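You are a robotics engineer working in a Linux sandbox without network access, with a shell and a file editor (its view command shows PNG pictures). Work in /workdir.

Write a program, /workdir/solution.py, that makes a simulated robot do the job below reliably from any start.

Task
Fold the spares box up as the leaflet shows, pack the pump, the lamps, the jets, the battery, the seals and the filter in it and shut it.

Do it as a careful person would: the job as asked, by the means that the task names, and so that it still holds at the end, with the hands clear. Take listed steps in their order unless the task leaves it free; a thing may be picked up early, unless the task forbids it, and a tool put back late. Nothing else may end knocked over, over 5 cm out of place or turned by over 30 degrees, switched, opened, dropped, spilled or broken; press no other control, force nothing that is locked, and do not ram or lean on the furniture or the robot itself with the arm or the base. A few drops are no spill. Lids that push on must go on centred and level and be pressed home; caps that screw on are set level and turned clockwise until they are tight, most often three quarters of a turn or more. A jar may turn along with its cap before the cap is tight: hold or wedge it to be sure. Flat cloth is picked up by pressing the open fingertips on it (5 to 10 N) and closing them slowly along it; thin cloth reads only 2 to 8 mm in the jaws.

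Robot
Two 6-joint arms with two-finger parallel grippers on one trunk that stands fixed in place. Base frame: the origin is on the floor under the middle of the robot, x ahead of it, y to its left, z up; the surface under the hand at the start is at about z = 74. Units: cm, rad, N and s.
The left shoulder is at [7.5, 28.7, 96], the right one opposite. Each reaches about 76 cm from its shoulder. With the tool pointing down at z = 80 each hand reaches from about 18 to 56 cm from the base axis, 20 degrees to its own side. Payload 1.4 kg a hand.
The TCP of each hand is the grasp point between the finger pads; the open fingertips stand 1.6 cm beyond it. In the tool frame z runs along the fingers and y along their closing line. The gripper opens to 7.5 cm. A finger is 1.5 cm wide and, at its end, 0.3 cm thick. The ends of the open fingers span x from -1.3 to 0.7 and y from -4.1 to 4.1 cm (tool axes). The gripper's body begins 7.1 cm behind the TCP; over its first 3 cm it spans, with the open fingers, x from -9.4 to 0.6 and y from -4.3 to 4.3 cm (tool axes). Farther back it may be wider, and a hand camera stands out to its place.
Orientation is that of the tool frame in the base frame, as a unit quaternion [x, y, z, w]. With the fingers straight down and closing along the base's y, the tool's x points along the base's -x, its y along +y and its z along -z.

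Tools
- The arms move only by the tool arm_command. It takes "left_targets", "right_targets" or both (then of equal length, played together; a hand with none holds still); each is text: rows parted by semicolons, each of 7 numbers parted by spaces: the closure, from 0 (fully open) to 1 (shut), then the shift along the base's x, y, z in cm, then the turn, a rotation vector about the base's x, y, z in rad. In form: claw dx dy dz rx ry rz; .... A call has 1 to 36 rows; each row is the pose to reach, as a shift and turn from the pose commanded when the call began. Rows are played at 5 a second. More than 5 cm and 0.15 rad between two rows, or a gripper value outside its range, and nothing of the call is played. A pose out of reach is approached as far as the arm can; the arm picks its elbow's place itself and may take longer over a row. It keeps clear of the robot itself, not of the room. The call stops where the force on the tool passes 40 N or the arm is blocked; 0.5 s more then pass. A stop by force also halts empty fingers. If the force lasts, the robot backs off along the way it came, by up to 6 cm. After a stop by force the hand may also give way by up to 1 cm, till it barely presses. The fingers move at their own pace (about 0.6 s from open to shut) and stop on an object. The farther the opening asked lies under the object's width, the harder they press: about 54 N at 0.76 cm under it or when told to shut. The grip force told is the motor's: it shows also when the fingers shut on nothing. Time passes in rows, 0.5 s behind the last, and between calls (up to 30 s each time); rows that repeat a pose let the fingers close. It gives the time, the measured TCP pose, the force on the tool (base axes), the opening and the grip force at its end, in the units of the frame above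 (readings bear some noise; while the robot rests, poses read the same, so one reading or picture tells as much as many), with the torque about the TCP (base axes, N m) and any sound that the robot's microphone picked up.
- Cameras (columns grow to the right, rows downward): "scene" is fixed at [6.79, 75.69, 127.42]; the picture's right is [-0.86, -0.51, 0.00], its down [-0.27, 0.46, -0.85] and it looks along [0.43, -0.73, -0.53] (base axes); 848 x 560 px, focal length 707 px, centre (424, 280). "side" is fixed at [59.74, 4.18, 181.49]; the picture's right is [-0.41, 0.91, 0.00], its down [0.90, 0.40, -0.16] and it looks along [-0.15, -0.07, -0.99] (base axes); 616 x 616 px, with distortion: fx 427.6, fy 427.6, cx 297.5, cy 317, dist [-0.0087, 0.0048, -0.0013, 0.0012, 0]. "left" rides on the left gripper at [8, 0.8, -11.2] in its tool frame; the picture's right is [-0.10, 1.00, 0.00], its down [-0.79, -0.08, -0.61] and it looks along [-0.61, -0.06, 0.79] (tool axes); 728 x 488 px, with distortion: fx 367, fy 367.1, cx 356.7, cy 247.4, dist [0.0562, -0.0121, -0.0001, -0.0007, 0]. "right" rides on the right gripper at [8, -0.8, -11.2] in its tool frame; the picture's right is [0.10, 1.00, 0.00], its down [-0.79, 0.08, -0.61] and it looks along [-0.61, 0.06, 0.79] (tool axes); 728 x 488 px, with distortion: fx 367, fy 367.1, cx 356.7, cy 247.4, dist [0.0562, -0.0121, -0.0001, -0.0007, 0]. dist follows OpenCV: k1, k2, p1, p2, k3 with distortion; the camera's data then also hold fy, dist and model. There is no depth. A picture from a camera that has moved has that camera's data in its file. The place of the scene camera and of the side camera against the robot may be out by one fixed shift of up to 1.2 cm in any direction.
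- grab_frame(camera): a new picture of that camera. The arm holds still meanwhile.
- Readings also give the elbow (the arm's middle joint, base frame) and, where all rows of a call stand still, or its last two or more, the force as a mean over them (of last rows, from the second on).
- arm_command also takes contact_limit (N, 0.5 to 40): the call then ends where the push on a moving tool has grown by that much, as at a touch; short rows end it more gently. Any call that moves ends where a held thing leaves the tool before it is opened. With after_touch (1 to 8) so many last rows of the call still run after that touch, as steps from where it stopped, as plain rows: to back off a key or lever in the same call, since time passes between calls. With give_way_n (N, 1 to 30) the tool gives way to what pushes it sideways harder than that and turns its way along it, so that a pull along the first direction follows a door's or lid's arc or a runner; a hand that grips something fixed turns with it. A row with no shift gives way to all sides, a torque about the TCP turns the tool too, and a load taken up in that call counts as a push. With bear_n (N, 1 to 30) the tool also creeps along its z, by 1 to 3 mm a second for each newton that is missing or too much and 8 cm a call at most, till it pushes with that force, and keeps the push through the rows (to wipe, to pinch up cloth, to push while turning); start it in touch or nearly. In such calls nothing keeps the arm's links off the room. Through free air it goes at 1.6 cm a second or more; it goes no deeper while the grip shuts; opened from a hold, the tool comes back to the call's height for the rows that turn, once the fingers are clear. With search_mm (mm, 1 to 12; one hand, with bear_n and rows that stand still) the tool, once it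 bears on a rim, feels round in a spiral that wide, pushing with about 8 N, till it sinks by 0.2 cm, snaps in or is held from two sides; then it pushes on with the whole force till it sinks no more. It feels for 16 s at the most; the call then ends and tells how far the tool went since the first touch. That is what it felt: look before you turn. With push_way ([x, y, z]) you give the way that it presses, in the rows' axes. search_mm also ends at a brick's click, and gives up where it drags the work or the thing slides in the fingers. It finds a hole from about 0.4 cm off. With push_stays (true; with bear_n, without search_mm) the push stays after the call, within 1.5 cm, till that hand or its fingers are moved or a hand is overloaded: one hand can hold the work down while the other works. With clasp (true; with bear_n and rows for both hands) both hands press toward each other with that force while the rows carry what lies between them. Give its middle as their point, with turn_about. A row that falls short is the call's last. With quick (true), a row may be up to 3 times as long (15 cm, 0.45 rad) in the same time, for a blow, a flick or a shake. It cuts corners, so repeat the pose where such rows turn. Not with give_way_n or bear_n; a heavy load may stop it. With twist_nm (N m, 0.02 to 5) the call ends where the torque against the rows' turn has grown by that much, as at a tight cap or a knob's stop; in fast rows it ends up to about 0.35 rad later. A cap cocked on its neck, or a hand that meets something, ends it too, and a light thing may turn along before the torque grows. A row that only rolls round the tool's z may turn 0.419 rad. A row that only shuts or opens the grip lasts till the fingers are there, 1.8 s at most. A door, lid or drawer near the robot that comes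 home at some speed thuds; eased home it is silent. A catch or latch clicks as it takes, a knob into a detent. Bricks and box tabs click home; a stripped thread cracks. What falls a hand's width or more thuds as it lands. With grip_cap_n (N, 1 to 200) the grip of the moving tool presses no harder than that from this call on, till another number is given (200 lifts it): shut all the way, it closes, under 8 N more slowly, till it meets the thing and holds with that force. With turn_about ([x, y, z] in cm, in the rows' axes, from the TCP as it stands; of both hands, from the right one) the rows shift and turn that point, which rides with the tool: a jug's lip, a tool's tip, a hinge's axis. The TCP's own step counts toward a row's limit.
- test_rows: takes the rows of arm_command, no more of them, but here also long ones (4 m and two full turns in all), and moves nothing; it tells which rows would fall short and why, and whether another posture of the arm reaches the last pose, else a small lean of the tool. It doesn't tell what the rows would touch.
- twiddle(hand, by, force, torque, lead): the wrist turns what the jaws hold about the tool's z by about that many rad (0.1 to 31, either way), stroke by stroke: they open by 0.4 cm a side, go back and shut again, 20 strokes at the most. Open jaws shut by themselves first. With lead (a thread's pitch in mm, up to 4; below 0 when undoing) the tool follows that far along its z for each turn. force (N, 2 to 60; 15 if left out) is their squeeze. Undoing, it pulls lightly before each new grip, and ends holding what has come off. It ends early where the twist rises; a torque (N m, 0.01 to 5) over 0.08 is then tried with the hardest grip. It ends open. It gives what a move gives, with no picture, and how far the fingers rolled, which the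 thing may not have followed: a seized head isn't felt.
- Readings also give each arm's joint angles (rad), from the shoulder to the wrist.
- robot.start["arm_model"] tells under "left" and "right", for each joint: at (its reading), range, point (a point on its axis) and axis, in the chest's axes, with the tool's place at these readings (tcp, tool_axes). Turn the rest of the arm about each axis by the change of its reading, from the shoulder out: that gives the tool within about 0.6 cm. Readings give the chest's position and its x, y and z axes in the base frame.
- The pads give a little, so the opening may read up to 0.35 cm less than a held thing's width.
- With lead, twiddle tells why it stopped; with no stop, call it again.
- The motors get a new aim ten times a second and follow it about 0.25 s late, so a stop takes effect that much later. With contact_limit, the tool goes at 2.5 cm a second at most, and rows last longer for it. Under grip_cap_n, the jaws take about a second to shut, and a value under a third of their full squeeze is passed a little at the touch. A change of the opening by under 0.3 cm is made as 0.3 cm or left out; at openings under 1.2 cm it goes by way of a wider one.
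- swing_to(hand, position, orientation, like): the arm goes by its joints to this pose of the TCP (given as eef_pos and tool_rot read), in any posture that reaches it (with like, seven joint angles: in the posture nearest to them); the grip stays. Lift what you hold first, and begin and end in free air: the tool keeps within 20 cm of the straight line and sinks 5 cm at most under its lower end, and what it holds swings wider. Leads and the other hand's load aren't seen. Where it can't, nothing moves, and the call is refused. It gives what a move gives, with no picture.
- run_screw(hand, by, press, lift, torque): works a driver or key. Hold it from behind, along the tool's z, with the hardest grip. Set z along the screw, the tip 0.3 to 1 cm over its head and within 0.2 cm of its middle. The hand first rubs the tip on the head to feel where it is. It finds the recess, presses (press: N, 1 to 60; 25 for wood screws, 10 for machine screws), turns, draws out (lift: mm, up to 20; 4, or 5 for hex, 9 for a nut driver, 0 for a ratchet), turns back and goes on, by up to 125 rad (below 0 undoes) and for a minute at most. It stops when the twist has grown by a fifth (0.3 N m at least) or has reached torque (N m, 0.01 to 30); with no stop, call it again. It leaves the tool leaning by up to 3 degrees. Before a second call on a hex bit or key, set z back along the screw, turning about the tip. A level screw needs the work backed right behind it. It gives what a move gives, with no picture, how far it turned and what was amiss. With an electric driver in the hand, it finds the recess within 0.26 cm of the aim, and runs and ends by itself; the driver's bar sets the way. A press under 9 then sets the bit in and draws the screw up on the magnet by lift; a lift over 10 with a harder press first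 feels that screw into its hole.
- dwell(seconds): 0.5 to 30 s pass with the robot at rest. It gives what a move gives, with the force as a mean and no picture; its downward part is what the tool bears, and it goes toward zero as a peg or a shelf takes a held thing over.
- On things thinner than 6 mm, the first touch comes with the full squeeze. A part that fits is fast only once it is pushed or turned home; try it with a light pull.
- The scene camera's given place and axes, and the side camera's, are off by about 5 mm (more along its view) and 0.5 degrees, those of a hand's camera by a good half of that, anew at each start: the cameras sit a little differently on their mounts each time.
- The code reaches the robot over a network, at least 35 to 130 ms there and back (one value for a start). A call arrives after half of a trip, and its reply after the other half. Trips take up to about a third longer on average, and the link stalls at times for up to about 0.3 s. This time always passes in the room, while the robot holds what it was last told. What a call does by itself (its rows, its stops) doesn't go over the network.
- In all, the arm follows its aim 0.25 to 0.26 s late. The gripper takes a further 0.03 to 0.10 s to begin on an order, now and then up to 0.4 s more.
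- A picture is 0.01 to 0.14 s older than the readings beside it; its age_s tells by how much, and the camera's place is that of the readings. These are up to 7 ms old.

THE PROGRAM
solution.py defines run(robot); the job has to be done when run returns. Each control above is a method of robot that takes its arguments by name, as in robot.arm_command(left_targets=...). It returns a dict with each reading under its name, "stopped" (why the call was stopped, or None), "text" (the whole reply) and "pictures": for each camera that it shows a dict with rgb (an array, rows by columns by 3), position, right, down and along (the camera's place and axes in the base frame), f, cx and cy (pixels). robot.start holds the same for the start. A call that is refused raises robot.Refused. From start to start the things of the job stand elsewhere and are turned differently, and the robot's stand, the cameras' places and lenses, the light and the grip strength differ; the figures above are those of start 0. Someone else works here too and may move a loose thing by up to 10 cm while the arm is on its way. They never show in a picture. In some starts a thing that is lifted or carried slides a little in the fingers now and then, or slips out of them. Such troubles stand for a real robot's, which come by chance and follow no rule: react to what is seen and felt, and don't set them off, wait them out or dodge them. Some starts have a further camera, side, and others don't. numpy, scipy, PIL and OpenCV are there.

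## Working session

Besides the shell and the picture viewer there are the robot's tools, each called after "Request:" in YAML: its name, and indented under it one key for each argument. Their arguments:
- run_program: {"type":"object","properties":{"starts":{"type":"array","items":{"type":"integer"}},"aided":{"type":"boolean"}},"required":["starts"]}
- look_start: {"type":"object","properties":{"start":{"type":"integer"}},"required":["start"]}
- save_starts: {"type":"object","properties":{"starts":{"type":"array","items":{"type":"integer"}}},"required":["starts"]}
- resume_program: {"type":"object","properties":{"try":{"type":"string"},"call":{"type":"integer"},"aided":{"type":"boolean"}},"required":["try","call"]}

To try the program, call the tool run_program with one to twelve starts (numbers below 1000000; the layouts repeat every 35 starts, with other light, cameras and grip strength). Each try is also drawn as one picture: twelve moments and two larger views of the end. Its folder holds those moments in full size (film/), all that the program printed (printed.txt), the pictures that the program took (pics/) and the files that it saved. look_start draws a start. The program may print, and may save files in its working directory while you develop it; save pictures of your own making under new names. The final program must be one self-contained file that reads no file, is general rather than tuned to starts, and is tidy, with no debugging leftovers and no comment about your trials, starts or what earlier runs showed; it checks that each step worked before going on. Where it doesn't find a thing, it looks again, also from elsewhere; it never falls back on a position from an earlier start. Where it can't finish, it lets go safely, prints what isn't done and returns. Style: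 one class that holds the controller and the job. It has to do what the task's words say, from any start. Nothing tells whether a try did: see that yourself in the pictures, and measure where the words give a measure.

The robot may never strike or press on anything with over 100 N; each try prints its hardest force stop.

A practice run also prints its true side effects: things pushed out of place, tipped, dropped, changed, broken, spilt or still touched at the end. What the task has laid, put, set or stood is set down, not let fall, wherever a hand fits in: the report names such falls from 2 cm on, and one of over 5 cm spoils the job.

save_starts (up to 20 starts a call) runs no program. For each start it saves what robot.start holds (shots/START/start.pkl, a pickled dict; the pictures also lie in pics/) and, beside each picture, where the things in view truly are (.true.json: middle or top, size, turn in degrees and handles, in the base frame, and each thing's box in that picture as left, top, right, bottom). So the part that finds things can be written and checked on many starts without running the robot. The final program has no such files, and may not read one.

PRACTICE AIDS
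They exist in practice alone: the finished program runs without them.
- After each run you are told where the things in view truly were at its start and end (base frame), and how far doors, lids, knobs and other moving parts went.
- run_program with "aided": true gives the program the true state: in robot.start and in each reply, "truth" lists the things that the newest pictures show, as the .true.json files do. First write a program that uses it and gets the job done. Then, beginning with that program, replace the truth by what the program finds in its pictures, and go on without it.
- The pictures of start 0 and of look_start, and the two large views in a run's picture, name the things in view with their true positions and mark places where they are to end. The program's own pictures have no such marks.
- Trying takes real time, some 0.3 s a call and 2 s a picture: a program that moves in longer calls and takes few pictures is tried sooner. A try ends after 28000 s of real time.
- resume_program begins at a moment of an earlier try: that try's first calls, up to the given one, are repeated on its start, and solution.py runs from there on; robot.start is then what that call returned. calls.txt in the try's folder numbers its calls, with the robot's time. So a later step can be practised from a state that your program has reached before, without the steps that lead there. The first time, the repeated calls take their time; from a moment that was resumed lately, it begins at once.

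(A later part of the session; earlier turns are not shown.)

```bash
cd /workdir; cat src/g_job.py src/z_dev.py; cat tools/build.py; cat src/f_pack.py
```

```text
    # ---------------------------------------------------------------- the job

    def steps(self):
        """The job in the leaflet's order; the sides are named as the leaflet names them."""
        yield "finding the blank and the cartons", self.survey
        yield "making room on the table", self.clear_table
        sides = ((self.mirror, "right"), (-self.mirror, "left"))
        for side, word in sides:
            yield f"the {word} side", partial(self.raise_flap, ("side", side))
            yield f"the {word} front ear", partial(self.fold_ear, ("front ear", side))
        yield "the front wall with its top and the inner wall", self.fold_front
        for side, word in sides:
            yield f"the {word} back ear", partial(self.fold_ear, ("back ear", side))
        for side, word in sides:
            yield f"the {word} wing", partial(self.raise_flap, ("wing", side))
        yield "the lid's flap", self.fold_flap
        yield "the back wall", self.raise_back
        for name in CARTONS:
            yield f"packing the {name}", partial(self.pack, name)
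        yield "seeing that all is packed", self.check_packing
        yield "shutting the lid", self.shut_lid

    def withdraw(self):
        """Let go of the work and take both hands clear of it."""
        for hand in HANDS:
            try:
                if apply(self.aim(hand), TIP)[2] < TABLE + 8 and self.closure[hand] > 0.99:
                    self.release(hand, self.aim(hand))
                self.park(hand)
            except (Unfinished, self.robot.Refused) as trouble:
                print(f"The {hand} hand stays where it is: {trouble}")

    def run(self):
        steps = self.steps()
        for title, step in steps:
            try:
                step()
            except (Unfinished, self.robot.Refused) as trouble:
                print(f"Stopped: {trouble}. Not done: {'; '.join([title] + [title for title, _ in steps])}.")
                break
        else:
            print("The box is folded, packed and shut.")
        self.withdraw()

# ======================================================================= development only
import pickle, base64, zlib, time, traceback, sys
np.set_printoptions(precision=2, suppress=True, linewidth=200)
_dbg = open("dbg.txt", "w")
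def say(*a):
    print(*[round(float(x), 2) if isinstance(x, (float, np.floating)) else x for x in a], file=_dbg, flush=True)

KEYS = {"right side": ("side", 1), "left side": ("side", -1), "right front ear": ("front ear", 1), "left front ear": ("front ear", -1),
        "right back ear": ("back ear", 1), "left back ear": ("back ear", -1), "front wall": "front", "wall top": "top", "inner wall": "inner",
        "back wall": "back", "lid": "lid", "lid flap": "flap", "right lid wing": ("wing", 1), "left lid wing": ("wing", -1)}
def short(k):
    return k if isinstance(k, str) else {"side": "S", "front ear": "F", "back ear": "B", "wing": "W"}[k[0]] + "+-"[k[1] < 0]

class Spy:
    def __init__(s, robot, n=0):
        s._r, s.n, s.start, s.Refused, s.grabs, s.t = robot, n, robot.start, robot.Refused, 0, 0
        s.truth = {t["name"]: t for t in robot.start.get("truth", [])}
        s.fresh = set(s.truth)
    def __getattr__(s, name):
        f = getattr(s._r, name)
        def call(**kw):
            s.n += 1
            try:
                r = f(**kw)
            except s.Refused as e:
                say("REFUSED", name, e); raise
            s.t = r.get("t", s.t)
            if name == "grab_frame":
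                s.grabs += 1
                s.truth.update({t["name"]: t for t in r.get("truth", [])})
                s.fresh |= {t["name"] for t in r.get("truth", [])}
            else:
                s.fresh = set()
            for l in r["text"].split("\n"):
                if any(w in l for w in ("sound", "click", "hear", "thud", "short", "out of reach")): say("   !", s.n, l[:200])
            if r.get("stopped") and "contact_limit" not in kw: say("   ! stopped", s.n, s.where(), r["stopped"][:110])
            return r
        return call
    def where(s):
        f, names = sys._getframe(), []
        while f:
            if f.f_code.co_name not in ("call", "where", "play", "move", "move_both", "logged"): names.append(f.f_code.co_name)
            f = f.f_back
        return "<".join(names[:3])

def traced(name):
    def logged(s, *a, **k):
        say(f" {s.robot.n} t={s.robot.t:.0f} {name}", *[short(x) for x in a if isinstance(x, (str, tuple)) and isinstance(x[0], str)])
        return getattr(SparesBoxJob, name)(s, *a, **k)
    return logged

class Dev(SparesBoxJob):
    SKIP = ("robot", "shots")
    def __init__(s, robot, state=None):
        s.done = 0
        if state is None:
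            super().__init__(Spy(robot))
        else:
            d = pickle.loads(zlib.decompress(base64.b64decode(state)))
            s.robot = Spy(robot, d.pop("_n")); s.__dict__.update(d)
        s.shots = []
    def state(s):
        d = {k: v for k, v in s.__dict__.items() if k not in s.SKIP}
        d["reading"] = {k: v for k, v in s.reading.items() if k not in ("pictures", "truth")}
        d["_n"] = s.robot.n
        return pickle.dumps(d)
    def ck(s, name):
        open(f"ck_{name}.pkl", "wb").write(s.state())
    def true_box(s):
        b = s.robot.truth["spares box"]
        f = pose((*b["centre"][:2], TABLE), rot("z", b["yaw"]))
        return f if s.mirror > 0 else s.mirrored(f) @ pose(rotation=rot("z", 180))
    def true_folds(s, fresh=True):
        d = {KEYS[k[11:]]: t["now"] for k, t in s.robot.truth.items() if "now" in t and (k in s.robot.fresh or not fresh)}
        return {k if isinstance(k, str) else (k[0], k[1] * s.mirror): v for k, v in d.items()}
    def angles(s):
        return " ".join(f"{short(k)}={v:.0f}" for k, v in s.true_folds().items() if abs(v) > 0.5)
    def tell(s, hand, tag="", point=TIP):
        if tag.endswith("!"): s.pic(hand)
        back = inverse(s.box); at = apply(back @ s.real(hand), point)
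        v = lambda a, d=1: ",".join(f"{x:.{d}f}" for x in a)
        say(f"    {s.robot.n}", tag, hand[0], v(at), "lag", v(apply(back @ s.aim(hand), point) - at),
            "F", v(back[:3, :3] @ (np.array(s.reading[s.limb(hand) + "_contact_force"]) * (1, s.mirror, 1)), 0), "w", s.width(hand), "|", s.angles())
    verbose = ()
    def play(s, rows, **options):
        r = super().play(rows, **options)
        f, names = sys._getframe(), []
        while f:
            if f.f_code.co_name not in ("play", "move", "move_both", "logged"): names.append((f.f_code.co_name, f.f_lineno))
            f = f.f_back
        if names[0][0] in s.verbose:
            s.pic(s.eye or list(rows)[0])
            for hand in rows: s.tell(hand, "%s:%d" % names[0])
        return r
    eye = None
    def pic(s, camera):
        return s.robot.grab_frame(camera=s.limb(camera))
    def track(s, views, unsure):
        s.fit = super().track(views, unsure)
        if s.fit["share"] < 0.5: say("    weak fit", s.fit["share"], s.fit["hits"])
        return s.fit
    def look(s, hand, *unsure):
        shot = {"n": s.robot.n, "grab": s.robot.grabs, "call": ("look", hand, *unsure), "state": s.state()}
        s.shots.append(shot); c = time.process_time()
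        views = super().look(hand, *unsure)
        line = f"  {shot['n']} look {hand[0]} ({s.box[0,3]:.1f},{s.box[1,3]:.1f},{heading(s.box):.0f}) sh {s.fit['share']:.2f}/{s.fit['hits']}"
        tip = apply(s.real(hand), TIP); d = tip - apply(inverse(s.drift[hand]), tip)
        line += f" dr {d[0]:.1f},{d[1]:.1f},{d[2]:.1f}"
        true = s.true_folds(); shot["true"] = true
        if "spares box" in s.robot.fresh:
            e = gap(s.box, s.true_box()); shot["true box"] = s.true_box()
            line += f" err {e[0]:.1f},{e[1]:.1f},{np.degrees(e[5]):.1f}"
        names = [k for k in CREASES if k in unsure or abs(true.get(k, s.folds[k]) - s.folds[k]) > 4 or (k in ("top", "inner") and "front" in unsure) or (k == "lid" and "back" in unsure)]
        say(line, *[f"{short(k)}={s.folds[k]:.0f}" + (f"({true[k]:.0f})" if k in true else "") for k in names], f"cpu {time.process_time() - c:.1f}" * (time.process_time() - c > 4))
        return views
    def carton_error(s, name):
        c, t = s.cartons[name], s.robot.truth.get(name)
        text = f"{name}({c['pose'][0,3]:.1f},{c['pose'][1,3]:.1f}) m{c['misfit']:.2f}" + " edge" * (c["size"] != CARTONS[name][0])
        if t and name in s.robot.fresh:
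            text += f" e({c['pose'][0,3] - t['centre'][0]:.1f},{c['pose'][1,3] - s.mirror * t['centre'][1]:.1f},{wrap(heading(c['pose']) - s.mirror * t['yaw'], 180):.0f})"
        return text
    def note_cartons(s, views, names=CARTONS):
        s.shots.append({"n": s.robot.n, "grab": s.robot.grabs - len(views), "call": ("note", [v["camera"] for v in views], list(names)), "state": s.state()})
        seen = super().note_cartons(views, names)
        say(f"  {s.robot.n} see", *[s.carton_error(n) if n in seen else n + "?" for n in names])
        return seen
    def calibrate(s, sightings):
        r = super().calibrate(sightings)
        say("  calib", len(sightings), "res", np.linalg.norm(r, axis=1).round(1), "lens", *[s.lens_error[h][:3, 3] for h in HANDS])
        return r
    def find_table(s, views):
        r = super().find_table(views); say("  table", np.array(r), "mirror", s.mirror, "box", s.box[:2, 3], heading(s.box)); return r
    def close_in(s, name, into_box):
        p = super().close_in(name, into_box)
        say(f"  plan {name} {p['hand']} lean {np.degrees(np.arccos(min(1, -p['grip'][2, 2]))):.0f} span {p['span']:.1f} open {p['opening']:.1f} goal", p["goal"][:2, 3], "in" * s.in_box(p["goal"]))
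        return p
    def steps(s):
        for k, (title, step) in enumerate(super().steps()):
            if k >= s.done:
                if k >= s.last: return
                s.done = k; s.ck(k); say(f"== {k} {title} call {s.robot.n} t {s.robot.t:.0f}")
                yield title, step
    last = 99
    def exp(s):
        for title, step in s.steps():
            step()
        s.done += 1; s.ck(s.done); say(f"== {s.done} end call {s.robot.n} t {s.robot.t:.0f}")
        if s.last == 99: s.withdraw()
for _n in ("pry", "crease", "bend", "tilt", "roll_front", "slide", "carry", "lift_lid", "push_back_up", "lower_lid", "search"):
    setattr(Dev, _n, traced(_n))
"""build.py [exp.py|- [ck.pkl|RUN:STEP] [last=N]] : no args -> the final program"""
import sys,glob,base64,zlib,pickle
parts=sorted(glob.glob('src/[a-h]_*.py'))
txt=''.join(open(f).read() for f in parts)
args=[a for a in sys.argv[1:] if '=' not in a];opts=[a for a in sys.argv[1:] if '=' in a]
if args:
    txt+=open('src/z_dev.py').read()
    st=None
    if len(args)>1:
        f=args[1]
        raw=None
        if ':' in f:
            r,k=f.split(':');R=glob.glob(f'runs/{r}_*')[0];f=R+f'/ck_{k}.pkl'
            if k[0]=='@': raw=[h for h in pickle.load(open(R+'/shots.pkl','rb'))['shots'] if h['n']==int(k[1:])][0]['state']
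        raw=raw or open(f,'rb').read();st=base64.b64encode(zlib.compress(raw)).decode();print('resume',f.split('/ck')[0],'call',pickle.loads(raw)['_n'])
    txt+='\nSTATE = %r\n'%st+(open(args[0]).read() if args[0]!='-' else 'class Exp(Dev): pass\n')
    txt+=''.join(f'Exp.{o}\n' for o in opts)
    txt+='''
def run(robot):
    s = Exp(robot, STATE)
    try:
        s.exp()
    except Exception:
        say("".join(traceback.format_exc().splitlines(True)[-14:])); print(traceback.format_exc()[-150:])
    s.ck('end')
    pickle.dump({"grabs": s.robot.grabs, "shots": s.shots}, open("shots.pkl", "wb"))
'''
else:
    txt+='\n\ndef run(robot):\n    SparesBoxJob(robot).run()\n'
open('solution.py','w').write(txt);compile(txt,'solution.py','exec');print(len(txt.split('\n')),'lines')

    # ---------------------------------------------------------------- moving the cartons

    def grips(self, size, rough):
        """Ways to take a carton, in its own frame, the easiest first: (tool pose, span between the fingers)."""
        options = []
        for lean, height in ((0, 0.6), (10, 0.6), (20, 0.7), (30, 0.7), (39, 0.8), (46, 0.9), (51, 1.1), (-12, 0.6), (-22, 0.7), (-32, 0.8)):
            for turn in (0, 180, 90, 270):
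                deep, wide = size[:2] if turn % 180 == 0 else size[1::-1]
                for skew in (0, 12, -12, 25, -25, 38, -38) if rough and lean > 35 else (0,):
                    span = wide * np.cos(np.radians(skew)) + min(deep, 4) * abs(np.sin(np.radians(skew)))
                    for back in (0, deep / 5, deep / 2.7) if rough and lean > 35 else (0,):
                        frame = rot("z", turn + skew)
                        grip = pose(frame @ (-back, 0, height), frame @ rot("y", -lean) @ DOWN, TIP)
                        if span < 6.1:
                            options.append((0.03 * abs(lean) + 0.05 * abs(skew) + back + 0.7 * (turn % 180 > 0), grip, span))
        return [option[1:] for option in sorted(options, key=lambda option: option[0])]

    def is_free(self, name, place, margin):
        """Whether a carton at this pose keeps a margin from the others."""
        points = apply(place, block(self.cartons[name]["size"], 0.8))
        return not any((abs(apply(inverse(other["pose"]), points)[:, :2]) < np.array(other["size"][:2]) / 2 + margin).all(1).any()
                       for key, other in self.cartons.items() if key != name)

    def box_places(self, name, hand):
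        """Poses for a carton in the box, its own place first: the left hand fills the back row, the right the front."""
        length, width, _ = self.cartons[name]["size"]
        own = np.array([CARTONS[name][2], 6.7 - length / 2 if hand == "left" else length / 2 - 6.2, CARD])
        spots = cuboid(np.linspace(width / 2 - 7.4, 7.4 - width / 2, 9), np.linspace(length / 2 - 6.2, 6.7 - length / 2, 5), (CARD,))
        places = [self.box @ pose(spot, rot("z", 90)) for spot in (own, *sorted(spots, key=lambda s: np.linalg.norm(s - own)))]
        places = [place for place in places if self.is_free(name, place, 0.3)][:8]
        return lambda grip: [place @ pose(rotation=rot("z", turn)) for place in places for turn in (0, 180)]

    def table_places(self, name, hand):
        """Poses for a carton on the table, aside from the work and handy for its arm."""
        front, right, left = self.table
        spots = cuboid(np.arange(max(front + 6, 27), 62, 2), np.arange(right + 5, left - 4.9, 1.5), (TABLE,))
        spots = spots[~self.in_the_way(spots, 4.0) & ((abs(spots[:, 1]) > 32) | (spots[:, 0] < 44))]
        for key, other in self.cartons.items():
            spots = spots[(np.linalg.norm(spots - other["pose"][:3, 3], axis=1) > 7.5) | (key == name)]
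        reach = np.linalg.norm((spots - self.chain[hand]["points"][0])[:, :2], axis=1)
        cost = np.maximum(reach - 42, 0) + 0.25 * np.linalg.norm(spots - self.cartons[name]["pose"][:3, 3], axis=1)
        spots = spots[np.argsort(cost)][reach[np.argsort(cost)] < 56][:60:3]
        return lambda grip: [pose(spot, rot("z", self.bearing(hand, spot) + turn + 180 - heading(grip)))
                             for turn in (0, 40, -40) for spot in spots]

    def in_the_way(self, points, margin):
        """Which points lie where the blank and the hands beside it will be."""
        if self.folds["back"] > 30:
            return within(_symmetric([(13, -14.0), (13, 26.0)]), apply(inverse(self.box), points), margin)
        room = _symmetric([(11, -25.0), (19, -17.0), (19, 29.0), (11, 37.5)])
        stands = [self.station(work) for work in ("far side", "near side")][::self.mirror]
        way = [blend(self.box, stands[0], share) for share in np.linspace(0, 1, 6)]
        return np.any([within(room, apply(inverse(frame), points), margin) for frame in way + stands], 0)

    def plan_move(self, name, into_box):
        """A hand, a grip, its span and opening, and a goal for a carton; None if there is none."""
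        carton, points = self.cartons[name], self.obstacles(name)
        points = points[points[:, 2] > TABLE + 0.45]
        distances = {hand: np.linalg.norm((carton["pose"][:3, 3] - self.chain[hand]["points"][0])[:2]) for hand in HANDS}
        for hand in sorted(HANDS, key=distances.get):
            places = (self.box_places if into_box else self.table_places)(name, hand)
            for grip, span in self.grips(carton["size"], not into_box) if distances[hand] < 75 else ():
                pick = carton["pose"] @ grip
                if np.linalg.norm((apply(pick, (0, 0, -22)) - self.chain[hand]["points"][0])[:2]) > 58 or not self.reaches(hand, pick):
                    continue
                opening = next((w for w in np.minimum(span + np.array([3, 2, 1.2]), OPENING) if clearance(pick, w, points) > 0.3), None)
                for goal in places(grip) if opening else ():
                    if clearance(goal @ grip, span + 0.8, points) > 0.15 and self.reaches(hand, goal @ grip):
                        return {"hand": hand, "grip": grip, "span": span, "opening": opening, "goal": goal}
        return None

    def close_in(self, name, into_box):
        """Go over a carton and look at it until it lies as the plan takes it to."""
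        for _ in range(6):
            plan = (into_box and self.plan_move(name, True)) or self.plan_move(name, False)
            if plan is None:
                raise Unfinished(f"there is no way to take the {name}")
            hand, before = plan["hand"], self.cartons[name]
            self.park(OTHER[hand])
            self.travel(hand, self.above(hand, before["pose"] @ plan["grip"], 8), 0)
            self.take_stock(hand)
            if not self.note_cartons([self.view(hand)], [name]):
                self.search(name)
                continue
            carton = self.cartons[name]
            turn = wrap(heading(carton["pose"]) - heading(before["pose"]), 180)
            carton["pose"] = pose(carton["pose"][:3, 3], rot("z", heading(before["pose"]) + turn))
            if (abs(turn) < 10 and np.linalg.norm(gap(carton["pose"], before["pose"])[:3]) < 1.5 and carton["size"] == before["size"]
                    and self.reaches(hand, carton["pose"] @ plan["grip"])):
                return plan
        raise Unfinished(f"the {name} can't be made out")

    def move_carton(self, name, into_box):
        """Carry a carton into the box, or else to a handy place on the table, and see where it lies then."""
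        plan = self.close_in(name, into_box)
        hand, grip, goal = plan["hand"], plan["grip"], plan["goal"]
        pick = self.cartons[name]["pose"] @ grip
        self.move(hand, 1 - plan["opening"] / OPENING, self.above(hand, pick, 5), self.above(hand, pick, 2.2), step=2)
        self.lower(hand, pick, 2.2)
        self.move(hand, 1, grip_cap_n=30)
        carton = self.cartons.pop(name)
        if self.carry_carton(hand, goal @ grip):
            carton["pose"] = goal
        self.cartons[name] = carton
        self.move(hand, 1 - (max(self.width(hand), 1.5) + 1.0) / OPENING)
        self.move(hand, self.above(hand, self.aim(hand), max(2, TABLE + 10 - apply(self.aim(hand), TIP)[2])))
        self.move(hand, 0)
        if not self.note_cartons([self.view(hand)], [name]):
            self.search(name)

    def carry_carton(self, hand, put):
        """Set what a hand holds down at put; tells whether it stayed in the fingers."""
        def holds():
            return self.width(hand) > 1.0

        boxed = self.in_box(put)
        hover = self.above(hand, put, 8.5 if boxed else 3)
        for _ in range(3):
            if not holds() or not self.travel(hand, hover, 1, lowest=5):
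                break
        if holds() and boxed:
            before = self.box
            self.look(hand)
            put = self.box @ inverse(before) @ put
            self.move(hand, self.above(hand, put, 8.5), self.above(hand, put, 2.6), step=2)
        if not holds():
            return False
        self.lower(hand, shifted(put, (0, 0, -0.3)), 2.9)
        return holds()

    def clear_table(self):
        """Set aside the cartons that lie where the folding will go on."""
        for name in CARTONS:
            if name not in self.cartons:
                self.search(name)
        for _ in range(14):
            names = [name for name, carton in self.cartons.items()
                     if self.in_the_way(apply(carton["pose"], block(carton["size"])), 0.0).any()]
            if not names:
                return
            self.move_carton(next((name for name in names if self.plan_move(name, False)), names[0]), False)
        raise Unfinished("the cartons stay in the way")

    def pack(self, name):
        for _ in range(6):
            self.move_carton(name, True)
            if self.in_box(self.cartons[name]["pose"]):
                return
        raise Unfinished(f"the {name} doesn't get into the box")

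    def check_packing(self):
        """Look into the box and pack again what isn't seen there."""
        for _ in range(4):
            self.park("left")
            self.travel("right", self.box @ pose((3, -1, 13), DOWN), 0)
            seen = self.note_cartons(self.look("right")[:1])
            missing = [name for name in CARTONS if name not in seen or not self.in_box(self.cartons[name]["pose"])]
            for name in missing:
                self.search(name)
            missing = [name for name in missing if not self.in_box(self.cartons[name]["pose"])]
            if not missing:
                return
            for name in missing:
                self.pack(name)
        raise Unfinished("the cartons don't stay in the box")
```

```bash
cd /workdir; cat src/a_head.py; cat tools/log.sh tools/rep.py
```

```text
"""Fold the spares box as its leaflet shows, pack the six cartons in it and shut it.

Lengths are in cm, angles in degrees unless they are joint angles, poses are 4 x 4 matrices.
The box frame has its origin on the table under the middle of the box's floor, X across the
blank and Y toward the lid. Where the lid lies to the robot's right, the program works in the
mirror image of the room, so "left" always names the hand on the lid's side.
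"""
from functools import partial

import cv2
import numpy as np
from scipy.ndimage import gaussian_filter, map_coordinates
from scipy.optimize import least_squares
from scipy.spatial import ConvexHull
from scipy.spatial.transform import Rotation

HANDS = ("left", "right")
OTHER = {"left": "right", "right": "left"}
JOINTS = [0, 1, 3, 4, 5, 6]
STIFFNESS = np.array([8000, 8000, 8000, 1000, 1000, 1000.0])  # N cm / rad
TABLE = 74.0
CARD = 0.3
OPENING = 7.5
DOWN = np.diag([-1.0, 1.0, -1.0])
TIP = np.array([0.0, 0.0, 1.5])
SET = 0.63  # the share of a fold, beyond its first 8 degrees, that a crease keeps
SETTING = 5.0  # seconds for which a fold is held
LEANS = (0, 12, 24, 35, 43)
# work: how far the middle of the box should stand from the table's front edge, and its least and greatest x
STATIONS = {
    "far side": (3, 39.0, 40.0),
    "near side": (13, 39.5, 47.0),
    "front": (8, 39.0, 46.0),
    "back ear": (8, 38.0, 41.5),
    "far wing": (6, 39.0, 41.0),
    "near wing": (10.5, 39.5, 45.0),
    "lid": (8, 39.0, 42.0),
}
# name: size, the logarithms of its red and blue over its green (None for white), its lane in the box
CARTONS = {
    "pump": ((5.0, 3.6, 2.0), None, -5.4),
    "lamps": ((5.6, 4.0, 1.7), (0.87, -0.36), 0.3),
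    "jets": ((5.2, 2.6, 1.8), (-0.35, 0.47), 5.8),
    "battery": ((7.0, 2.2, 2.0), (0.22, 0.63), -5.4),
    "seals": ((4.4, 3.4, 1.7), (-0.62, -0.48), 0.3),
    "filter": ((4.6, 2.4, 2.1), (0.2, -1.2), 5.8),
}


def _symmetric(half):
    return half + [(-x, y) for x, y in reversed(half)]


def _blank():
    """name: (parent, a point of the crease, the crease's axis, the flat outline)"""
    panels = {
        "floor": (None, (0, 0), (1, 0), _symmetric([(10.15, -8.15), (10.15, 8.15)])),
        "front": ("floor", (0, -8.15), (-1, 0), _symmetric([(10.3, -13.47), (10.3, -8.15)])),
        "top": ("front", (0, -13.47), (-1, 0), _symmetric([(9.9, -14.15), (9.9, -13.47)])),
        "inner": ("top", (0, -14.15), (-1, 0), _symmetric([(9.66, -19.15), (9.88, -14.15)])),
        "back": ("floor", (0, 8.15), (1, 0), _symmetric([(10.15, 8.15), (10.15, 13.46)])),
        "lid": ("back", (0, 13.46), (1, 0), _symmetric([(9.75, 13.46), (9.75, 28.76)])),
        "flap": ("lid", (0, 28.76), (1, 0), _symmetric([(9.24, 28.76), (8.1, 33.2)])),
    }
    ear = [(10.47, 7.83), (15.27, 7.83), (15.27, 11.85), (14.27, 13.72), (10.47, 13.72)]
    wing = [(9.75, 14.1), (10.6, 14.2), (11.5, 14.75), (12.45, 16.0), (13.45, 17.55),
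            (14.2, 19.0), (14.2, 26.5), (9.75, 28.2)]
    side = [(10.15, -7.83), (15.45, -7.83), (15.45, 7.83), (10.15, 7.83)]
    for s in (1, -1):
        panels["side", s] = ("floor", (s * 10.15, 0), (0, -s), [(s * x, y) for x, y in side])
        panels["wing", s] = ("lid", (s * 9.75, 0), (0, -s), [(s * x, y) for x, y in wing])
        for name, e in (("front ear", -1), ("back ear", 1)):
            panels[name, s] = (("side", s), (0, e * 7.83), (e, 0), [(s * x, e * y) for x, y in ear])
    return panels


PANELS = _blank()
CREASES = [name for name in PANELS if name != "floor"]


def _lineage(name):
    return [] if name == "floor" else [name] + _lineage(PANELS[name][0])


CARRIES = np.array([[crease in _lineage(name) for crease in CREASES] for name in PANELS])


class Unfinished(Exception):
    """A step could not be done."""


def unit(v):
    return np.asarray(v, float) / np.linalg.norm(v)


def spin(vector):
    """The rotation matrix of a rotation vector in rad."""
    angle = np.linalg.norm(vector)
    if angle < 1e-12:
        return np.eye(3)
    x, y, z = np.asarray(vector) / angle
    k = np.array([[0, -z, y], [z, 0, -x], [-y, x, 0]])
    return np.eye(3) + np.sin(angle) * k + (1 - np.cos(angle)) * k @ k


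def rot(axis, degrees):
    return spin(np.eye(3)["xyz".index(axis)] * np.radians(degrees))


def across(flip, lean):
    """The tool's axes in a crease's frame: the fingers close across the crease and lean along it."""
    return rot("z", 90 * flip) @ rot("y", -lean) @ DOWN


def rotation_of(axes):
    """The nearest rotation to three given axes."""
    return Rotation.from_matrix(np.array(axes, float).T).as_matrix()


def turn_of(matrix):
    return Rotation.from_matrix(matrix[:3, :3]).as_rotvec()


def pose(position=(0, 0, 0), rotation=np.eye(3), point=(0, 0, 0)):
    """The pose with this rotation that puts its own point at position."""
    result = np.eye(4)
    result[:3, :3] = rotation
    result[:3, 3] = np.asarray(position, float) - rotation @ np.asarray(point, float)
    return result


def about(centre, step):
    """A shift step[:3] and a turn step[3:] about centre."""
    return pose(centre + np.asarray(step[:3]), spin(step[3:]), centre)


def apply(frame, points):
    return np.asarray(points, float) @ frame[:3, :3].T + frame[:3, 3]


def inverse(frame):
    return pose((0, 0, 0), frame[:3, :3].T, frame[:3, 3])


def gap(a, b):
    """The shift and turn that lead from pose b to pose a."""
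    return np.r_[a[:3, 3] - b[:3, 3], turn_of(a[:3, :3] @ b[:3, :3].T)]


def shifted(frame, shift):
    return pose(shift) @ frame


def blend(a, b, share):
    step = gap(b, a) * share
    return pose(a[:3, 3] + step[:3], spin(step[3:]) @ a[:3, :3])


def wrap(degrees, period=360.0):
    return (degrees + period / 2) % period - period / 2


def heading(frame):
    return np.degrees(np.arctan2(frame[1, 0], frame[0, 0]))


def cuboid(xs, ys, zs):
    return np.stack(np.meshgrid(xs, ys, zs, indexing="ij"), -1).reshape(-1, 3).astype(float)


def block(size, step=None):
    """The corners of a carton that stands on its origin, or points on and in it that lie a step apart."""
    return cuboid(*(np.linspace(0, s, 2 + int(s / step) if step else 2) for s in size)) - (size[0] / 2, size[1] / 2, 0)


def table_grid(xs, ys, z):
    return cuboid(xs, ys, (z,)).reshape(len(xs), len(ys), 3)


def gripper_parts(width):
    """Convex lumps of the gripper in the tool frame."""
    parts = [cuboid((-9.5, 0.7), (-4.4, 4.4), (-7.9, -5.6)), cuboid((-7.3, -1.5), (-2.9, 2.9), (-20, -7.9))]
    for s in (1, -1):
        def slab(x, thick, z):
            return cuboid((x, 0.65), (s * width / 2, s * (width / 2 + thick)), (z,))
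        parts.append(np.vstack([slab(-0.8, 0.3, 1.6), slab(-3.4, 0.85, -1.0)]))
        parts.append(np.vstack([slab(-3.4, 0.85, -1.0), slab(-6.3, 1.8, -3.5)]))
        parts.append(np.vstack([slab(-6.3, 1.8, -3.5), slab(-9.6, 2.5, -4.8), slab(-9.6, 2.5, -6.0)]))
    return parts + [cuboid((-2, 9.5), (-1.6, 1.6), (-12.7, -9.7))]


def filled(part):
    """Points on and in a convex lump."""
    return np.unique(np.vstack([part[:, None] + share * (part - part[:, None]) for share in (0.25, 0.5)]).reshape(-1, 3), axis=0)


BODY = np.vstack([filled(part) for part in gripper_parts(OPENING)])
HOUSING = np.vstack([gripper_parts(OPENING)[k] for k in (0, 1, -1)])


def clearance(tool, width, points):
    """About how far the gripper stays from the nearest of these points."""
    local = apply(inverse(tool), points)
    local = local[np.linalg.norm(local, axis=1) < 23]
    planes = [ConvexHull(part).equations for part in gripper_parts(width)]
    return min((local @ plane[:, :3].T + plane[:, 3]).max(1).min(initial=10.0) for plane in planes)


def panel_frames(box, folds):
    """Where each panel's flat outline is carried by the creases."""
    frames = {}
    for name, (parent, point, axis, _) in PANELS.items():
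        if parent is None:
            frames[name] = box
        else:
            turn = np.radians(folds[name]) * np.array([*axis, 0.0])
            frames[name] = frames[parent] @ about(np.array([*point, CARD / 2]), np.r_[0, 0, 0, turn])
    return frames


def within(outline, points, margin=0.0):
    """Which points lie in a convex outline that is grown by margin."""
    corners = np.asarray(outline, float)
    along = np.roll(corners, -1, 0) - corners
    normals = np.c_[along[:, 1], -along[:, 0]] / np.linalg.norm(along, axis=1)[:, None]
    normals *= np.sign(((corners - corners.mean(0)) * normals).sum(1))[:, None]
    return (points[..., :2] @ normals.T - (corners * normals).sum(1) < margin).all(-1)


def project(view, points):
    x, y, z = np.moveaxis(apply(inverse(view["pose"]), points), -1, 0)
    z = np.maximum(z, 0.05)
    x, y = x / z, y / z
    k1, k2, p1, p2, k3 = view["dist"]
    r2 = np.minimum(x * x + y * y, 3.0)
    gain = 1 + r2 * (k1 + r2 * (k2 + r2 * k3))
    x, y = (x * gain + 2 * p1 * x * y + p2 * (r2 + 2 * x * x),
            y * gain + 2 * p2 * x * y + p1 * (r2 + 2 * y * y))
    return np.stack([view["fx"] * x + view["cx"], view["fy"] * y + view["cy"]], -1)


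def sample(image, pixels, outside=0.0):
    return map_coordinates(image, [pixels[..., 1], pixels[..., 0]], order=1, cval=outside)


def peak(scores, offsets):
    """The place and height of each row's maximum, between the samples."""
    rows = np.arange(len(scores))
    best = np.clip(scores.argmax(1), 1, scores.shape[1] - 2)
    a, b, c = scores[rows, best - 1], scores[rows, best], scores[rows, best + 1]
    share = np.clip(0.5 * (a - c) / np.minimum(a - 2 * b + c, -1e-6), -1, 1)
    return offsets[best] + share * (offsets[1] - offsets[0]), b


def _edge_samples():
    """Points along the panels' borders: panel, place, outward normal, the crease that lies there."""
    rows = []
    for index, (name, (_, _, _, outline)) in enumerate(PANELS.items()):
        corners = np.array(outline, float)
        for a, b in zip(corners, np.roll(corners, -1, 0)):
            length = np.linalg.norm(b - a)
            if length < 1.0:
                continue
            normal = unit([b[1] - a[1], a[0] - b[0]])
            normal *= np.sign(normal @ (a - corners.mean(0)))
            crease = -1
            for k, other in enumerate(CREASES):
                parent, point, axis, _ = PANELS[other]
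                off = [abs((c[0] - point[0]) * axis[1] - (c[1] - point[1]) * axis[0]) for c in (a, b)]
                if name in (other, parent) and max(off) < 0.05:
                    crease = k
            for share in np.linspace(0.35 / length, 1 - 0.35 / length, max(2, int(length / 0.6))):
                place = a + share * (b - a)
                tab = name == "inner" and normal[1] < -0.9
                if tab and min(abs(abs(place[0]) - 3.95), abs(abs(place[0]) - 7.25)) < 0.4:
                    continue
                place[1] -= 0.28 * (tab and 4 < abs(place[0]) < 7.2)
                rows.append([index, *place, *normal, crease])
    for x in np.r_[np.arange(4.2, 7.1, 0.4), -np.arange(4.2, 7.1, 0.4)]:
        rows += [[0, x, -7.68, 0, 1, -2], [0, x, -7.22, 0, -1, -2]]
    return np.array(rows)


def _face_samples(outline):
    low, high = np.min(outline, 0), np.max(outline, 0)
    points = cuboid(*(np.linspace(a, b, 2 + int(b - a)) for a, b in zip(low, high)), (CARD / 2,))
    return points[within(outline, points, 0.2)]


EDGES = _edge_samples()
FACES = {name: _face_samples(panel[3]) for name, panel in PANELS.items()}
#!/bin/bash
# log.sh [NNN] [from-step] [width]
R=$(ls -d runs/*|tail -1); [ -n "$1" ] && R=$(ls -d runs/$1*)
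echo $R; grep -v "^ *[~^]*$" $R/dbg.txt | sed -E 's/ +/ /g' | sed -n "${2:+/^== $2 /,\$}p" | cut -c1-${3:-190}; date
"""replay helpers: load(run, ck) -> job ; shot(run, n) -> job ready to repeat the look at call n"""
import sys,os,json,glob,pickle,numpy as np,cv2
from PIL import Image
os.chdir('/workdir/tmp')
np.set_printoptions(precision=2,suppress=True,linewidth=200)
exec(''.join(open(f).read() for f in sorted(glob.glob('/workdir/src/[a-h]_*.py'))))
def rdir(run): return glob.glob('/workdir/runs/%03d_*'%int(run))[0]
class Tape:
    class Refused(Exception): pass
    def __init__(s,run,k=0):
        R=rdir(run);n=pickle.load(open(R+'/shots.pkl','rb'))['grabs']
        F=sorted(glob.glob(R+'/pics/*.png'),key=lambda f:int(f.split('/')[-1].split('_')[0]))
        s.files=F[len(F)-n:];s.k=k
        st=int(R.split('start')[-1]);p=f'/workdir/shots/{st}/start.pkl'
        if os.path.exists(p): s.start=pickle.load(open(p,'rb'))
    def grab_frame(s,camera):
        f=s.files[s.k];s.k+=1;assert f.endswith(camera+'.png'),(f,camera)
        d=json.load(open(f[:-4]+'.json'));d['rgb']=np.array(Image.open(f).convert('RGB'));return {'pictures':{camera:d}}
    def arm_command(s,**k): raise RuntimeError('would move')
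def restore(raw,robot):
    s=SparesBoxJob.__new__(SparesBoxJob);s.__dict__.update(pickle.loads(raw));s.robot=robot;return s
def load(run,ck='end'): return restore(open(f'{rdir(run)}/ck_{ck}.pkl','rb').read(),Tape(run))
def shots(run): return pickle.load(open(rdir(run)+'/shots.pkl','rb'))['shots']
def shot(run,n):
    h=[h for h in shots(run) if h['n']==n][0]
    return restore(h['state'],Tape(run,h['grab'])),h
def overlay(s,v,box,folds):
    im=v['rgb'][...,::-1].astype(np.uint8).copy()
    im[v['clear']<0.5]=im[v['clear']<0.5]//2+np.array([60,0,0],np.uint8)
    e=s.outline(v,box,folds)
    if len(e['pixels']):
        st,_=s.edge_strength(v,e,2);st=st.max(1)
        for p,f,k in zip(e['pixels'],e['free'],st):
            cv2.circle(im,(int(round(p[0])),int(round(p[1]))),2 if v['camera'] in HANDS else 1,((0,255,0) if k>0.2 else (0,0,255)) if f else ((255,255,0) if k>0.13 else (255,0,255)),-1)
    return im
def side_by_side(ims,name='m'):
    h=max(i.shape[0] for i in ims)
    cv2.imwrite(f'/workdir/tmp/{name}.png',np.hstack([cv2.copyMakeBorder(i,0,h-i.shape[0],0,0,0) for i in ims]))
if __name__=='__main__':
    s,h=shot(sys.argv[1],int(sys.argv[2]));kind,hand,*unsure=h['call']
    s.drift[hand]=np.eye(4);views=[s.view(c) for c in (hand,'scene')]
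    f=s.track(views,unsure);print(unsure,f['share'],f['hits'],f['box'][:2,3],heading(f['box']),'true',h.get('true box',np.eye(4))[:2,3])
    print({k:(round(s.folds[k]),round(v),h.get('true',{}).get(k)) for k,v in f['folds'].items() if abs(v)>3 or k in unsure})
    side_by_side([overlay(s,v,f['box'],f['folds']) for v in views])
```

```bash
cd /workdir; sed -n 305,312p src/e_fold.py >/dev/null; tools/log.sh 087 6 | head -80; tools/log.sh 088 6 | head -50
```

```text
runs/087_start10
== 6 the front wall with its top and the inner wall call 348 t 533
 348 t=533 tilt
 350 look r (37.9,0.5,-7) sh 0.86/309 dr 0.0,-0.2,-0.1 err -0.1,-0.3,-0.5 B-=-0(-9) 
 358 look r (37.9,0.4,-8) sh 0.86/306 dr -0.0,-0.1,-0.1 err -0.2,-0.3,-0.1 front=16(16) top=1(1) inner=1(0) B-=-1(-9) 
 360 t=556 roll_front
 362 look l (38.0,0.4,-8) sh 0.87/289 dr 0.0,0.0,-0.1 err -0.1,-0.3,0.0 B-=-0(-9) 
 368 look r (38.0,0.4,-8) sh 0.83/290 dr -0.0,0.0,0.1 err -0.1,-0.3,0.1 front=16(16) top=1(1) inner=1(0) B-=-1(-9) 
 373 roll_front:1460 r 0.1,-7.4,4.3 lag -0.1,-0.1,-0.6 F 0,1,5 w 6.55 | F-=91 S-=89 front=90 top=84 B-=-9 inner=12 F+=92
 375 roll_front:1463 r -0.0,-6.8,3.9 lag 0.0,0.6,0.2 F -0,-2,8 w 5.36 | F-=90 S-=90 front=88 top=97 B-=-9 inner=18 F+=90
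 377 roll_front:1463 r -0.0,-6.3,2.4 lag 0.0,-0.0,1.1 F -1,0,4 w 5.07 | F-=90 S-=90 front=88 top=97 B-=-9 inner=36 F+=90
 379 roll_front:1463 r 0.1,-6.1,1.5 lag -0.1,-0.3,1.2 F -0,2,2 w 4.47 | F-=90 S-=90 front=88 top=97 B-=-9 inner=43 F+=90
 381 roll_front:1463 r 0.1,-6.1,0.8 lag -0.1,-0.4,1.0 F -1,1,1 w 4.0 | F-=90 S-=90 front=88 top=97 B-=-9 inner=46 F+=90
 383 roll_front:1463 r 0.2,-6.1,0.7 lag -0.2,-0.5,0.3 F -1,1,2 w 3.93 | F-=90 S-=90 front=88 top=97 B-=-9 inner=48 F+=90
 385 roll_front:1463 r 0.1,-6.1,0.8 lag -0.1,-0.5,0.2 F -1,1,-2 w 3.95 | F-=90 S-=90 front=88 top=97 B-=-9 inner=47 F+=90
 387 roll_front:1465 r 0.1,-6.4,0.8 lag -0.1,-0.4,0.2 F 1,-1,0 w 3.12 | F-=90 S-=90 front=89 top=97 B-=-9 inner=58 F+=90
 389 roll_front:1465 r 0.0,-6.7,0.8 lag -0.0,-0.5,0.2 F 0,1,-0 w 2.31 | F-=90 S-=90 front=89 top=87 B-=-9 inner=77 F+=90
 ! stopped 390 roll_front<fold_front<exp stopped in row 1 (right hand): the held thing left the tool; the commanded pose is now the measured one
 391 roll_front:1465 r 0.1,-7.1,0.7 lag 0.0,0.0,0.0 F -0,-0,1 w 1.51 | F-=90 S-=90 front=89 top=72 B-=-9 inner=101 F+=90
 393 roll_front:1465 r 0.1,-7.4,0.9 lag -0.1,-0.4,0.1 F 0,1,-1 w 1.14 | F-=90 S-=90 front=90 top=70 B-=-9 inner=107 F+=90
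 395 roll_front:1465 r -0.0,-7.7,0.9 lag 0.0,-0.1,0.1 F 0,-0,-1 w 0.86 | F-=90 S-=90 front=90 top=70 B-=-9 inner=110 F+=90
 397 roll_front:1465 r -0.1,-7.7,0.8 lag 0.1,-0.1,0.2 F 0,-1,-1 w 0.86 | F-=90 S-=90 front=90 top=70 B-=-9 inner=110 F+=90
 398 look r (37.8,0.1,-8) sh 0.96/230 dr 0.1,-0.1,0.0 err -0.1,-0.3,0.2 front=91(90) top=85(70) inner=86(109) B-=-1(-9) 
 402 look r (37.8,0.1,-8) sh 0.92/352 dr -0.2,-0.3,-0.0 err -0.1,-0.3,0.3 top=82(70) inner=93(109) 
 409 fold_front:1484 r -0.0,-7.9,5.5 lag -0.4,0.2,0.2 F -0,0,20 w 0.08 | F-=90 S-=90 front=90 top=70 inner=108 F+=90 S+=90
 411 fold_front:1485 r -0.4,-7.9,12.9 lag -0.0,0.2,-0.1 F -1,1,-1 w 0.18 | F-=90 S-=90 front=90 top=70 inner=108 F+=90 S+=90
 411 look r (37.8,0.1,-8) sh 0.94/383 dr -0.1,-0.3,-0.0 err -0.1,-0.3,0.2 front=89(90) top=83(70) inner=89(108) 
== 7 end call 413 t 610
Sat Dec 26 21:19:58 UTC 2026
runs/088_start10
== 6 the front wall with its top and the inner wall call 348 t 0
 348 t=0 tilt
 350 look r (37.9,0.5,-7) sh 0.86/305 dr 0.1,-0.2,-0.1 err -0.1,-0.3,-0.5 B-=-0(-9) 
 358 look r (37.9,0.3,-8) sh 0.82/310 dr 0.1,-0.1,-0.0 err -0.2,-0.3,0.2 front=16(17) top=2(1) inner=2(0) B-=-1(-9) 
 360 t=555 roll_front
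 362 look l (37.9,0.4,-8) sh 0.87/289 dr -0.1,-0.0,-0.1 err -0.2,-0.2,0.3 B-=-0(-9) 
 368 look r (37.9,0.3,-8) sh 0.86/297 dr 0.0,-0.0,0.1 err -0.2,-0.3,0.3 front=16(17) top=1(1) inner=1(0) B-=-0(-9) 
 ! stopped 379 squeeze_front<fold_front<exp stopped in row 1 (right hand): the held thing left the tool; the commanded pose is now the measured one
 380 squeeze_front:1469 r 0.1,-6.4,0.8 lag 0.0,0.0,0.0 F -0,-0,0 w 3.02 | F-=90 S-=90 B-=-9 front=89 top=97 inner=59 F+=90
 ! stopped 381 squeeze_front<fold_front<exp stopped in row 1 (right hand): the held thing left the tool; the commanded pose is now the measured one
 382 squeeze_front:1469 r 0.0,-6.9,1.2 lag 0.0,0.0,0.0 F 0,-0,-1 w 2.16 | F-=90 S-=90 B-=-9 front=89 top=72 inner=101 F+=90
 384 squeeze_front:1469 r 0.1,-6.9,1.2 lag -0.1,-0.6,-0.1 F -0,1,0 w 1.56 | F-=90 S-=90 B-=-9 front=89 top=72 inner=101 F+=90
 386 squeeze_front:1470 r 0.1,-7.1,1.2 lag -0.1,-0.7,-0.1 F 0,1,-1 w 1.43 | F-=90 S-=90 B-=-9 front=89 top=71 inner=102 F+=90
 389 squeeze_front:1472 r 0.2,-7.2,0.7 lag -0.2,-0.6,-0.4 F -0,-1,9 w 1.43 | F-=90 S-=90 B-=-9 front=89 top=71 inner=103 F+=90
 390 look r (38.7,-2.4,-7) sh 0.63/136 dr 0.1,0.1,0.0 err 0.3,-0.9,1.1 front=90(78) top=18(34) inner=18(91) back=-2(6) S-=85(90) B-=-2(-9) 
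 392 t=597 roll_front
 ! 393 right hand out of reach, approached as far as the arm can: row 12 (row 12: joint 4 at its end (1 is at the shoulder); short by 0.5 cm and 0.0 rad)
 394 look l (38.7,-2.9,-10) sh 0.79/247 dr 0.0,0.1,-0.2 err -0.2,-0.3,0.4 inner=18(60) 
 400 look r (38.6,-2.8,-10) sh 0.86/258 dr 0.1,-0.2,0.1 err -0.3,-0.2,0.3 front=52 top=45(43) inner=54(60) 
 403 look r (38.7,-2.8,-10) sh 0.89/266 dr 0.1,-0.3,0.1 err -0.2,-0.2,0.4 front=51(51) top=47(43) inner=53(60) 
 ! stopped 411 roll_front<fold_front<exp stopped in row 2 (right hand): the held thing left the tool; the commanded pose is now the measured one
 415 squeeze_front:1469 r -0.1,-6.6,0.9 lag 0.1,-0.2,0.2 F -0,0,-1 w 3.3 | F-=89 S-=89 B-=-8 front=87 top=35 inner=113 F+=89
 ! stopped 416 squeeze_front<fold_front<exp stopped in row 1 (right hand): the held thing left the tool; the commanded pose is now the measured one
 417 squeeze_front:1469 r -0.1,-7.3,0.7 lag 0.0,0.0,0.0 F -0,1,0 w 2.08 | F-=90 S-=89 B-=-8 front=89 top=55 inner=111 F+=90
 419 squeeze_front:1469 r -0.1,-7.4,0.8 lag 0.1,-0.1,0.3 F -0,1,-0 w 1.51 | F-=90 S-=89 B-=-8 front=90 top=60 inner=113 F+=90
 421 squeeze_front:1470 r -0.2,-7.7,0.8 lag 0.2,-0.1,0.3 F 2,1,1 w 0.86 | F-=90 S-=89 B-=-8 front=90 top=65 inner=115 F+=90
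 424 squeeze_front:1472 r 0.0,-7.8,0.5 lag -0.0,0.0,-0.2 F -1,-0,12 w 0.86 | F-=90 S-=89 B-=-8 front=90 top=66 inner=114 F+=90
 425 look r (40.0,-5.8,-9) sh 0.59/129 dr 0.0,-0.0,0.0 err 0.8,-1.5,1.2 front=90(76) top=17(43) inner=17(79) back=-3(7) F+=93(89) S-=82(92) B-=-7(-13) 
 427 t=634 roll_front
 427 t=634 carry
 429 look r (40.2,-5.6,-9) sh 0.76/257 dr 0.1,-0.2,0.1 err -0.2,-0.2,0.3 front=97(51) top=22(27) inner=22(64) F+=92(87) 
 436 look r (39.4,5.7,-5) sh 0.70/226 dr 0.2,-0.1,-0.1 err -0.1,-0.3,-0.2 front=96(15) top=22(33) inner=22(60) F+=92(87) F-=90(82) 
 438 t=648 carry
 441 look r (39.4,5.7,-5) sh 0.73/229 dr 0.1,-0.0,-0.2 err -0.1,-0.3,-0.2 front=95(15) top=22(33) inner=22(60) F+=91(87) F-=90(82) 
 443 t=655 carry
 446 look r (39.4,5.7,-5) sh 0.75/232 dr 0.1,-0.1,-0.2 err -0.1,-0.3,-0.2 front=95(15) top=22(33) inner=22(60) F-=90(82) 
 448 t=660 carry
 451 look r (39.4,5.7,-5) sh 0.73/230 dr 0.2,-0.2,-0.1 err -0.1,-0.3,-0.2 front=95(15) top=22(33) inner=22(60) F-=89(82) 
 453 t=665 carry
 456 look r (39.4,5.7,-5) sh 0.74/233 dr 0.2,-0.2,-0.1 err -0.1,-0.3,-0.2 front=95(15) top=22(33) inner=22(60) F-=89(82) 
 458 t=670 carry
 461 look r (39.4,5.8,-5) sh 0.74/226 dr 0.2,-0.2,-0.1 err -0.1,-0.2,-0.2 front=95(15) top=22(33) inner=22(60) F-=89(82) 
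 self.roll_front()
 File "solution.py", line 1899, in logged
 return getattr(SparesBoxJob, name)(s, *a, **k)
 File "solution.py", line 1458, in roll_front
 outside, closure, path = self.prepare("right", "front", self.front_entry, lambda: self.hold_flat(-3, 5, 18), "front")
 File "solution.py", line 1207, in prepare
 self.bring(work)
```

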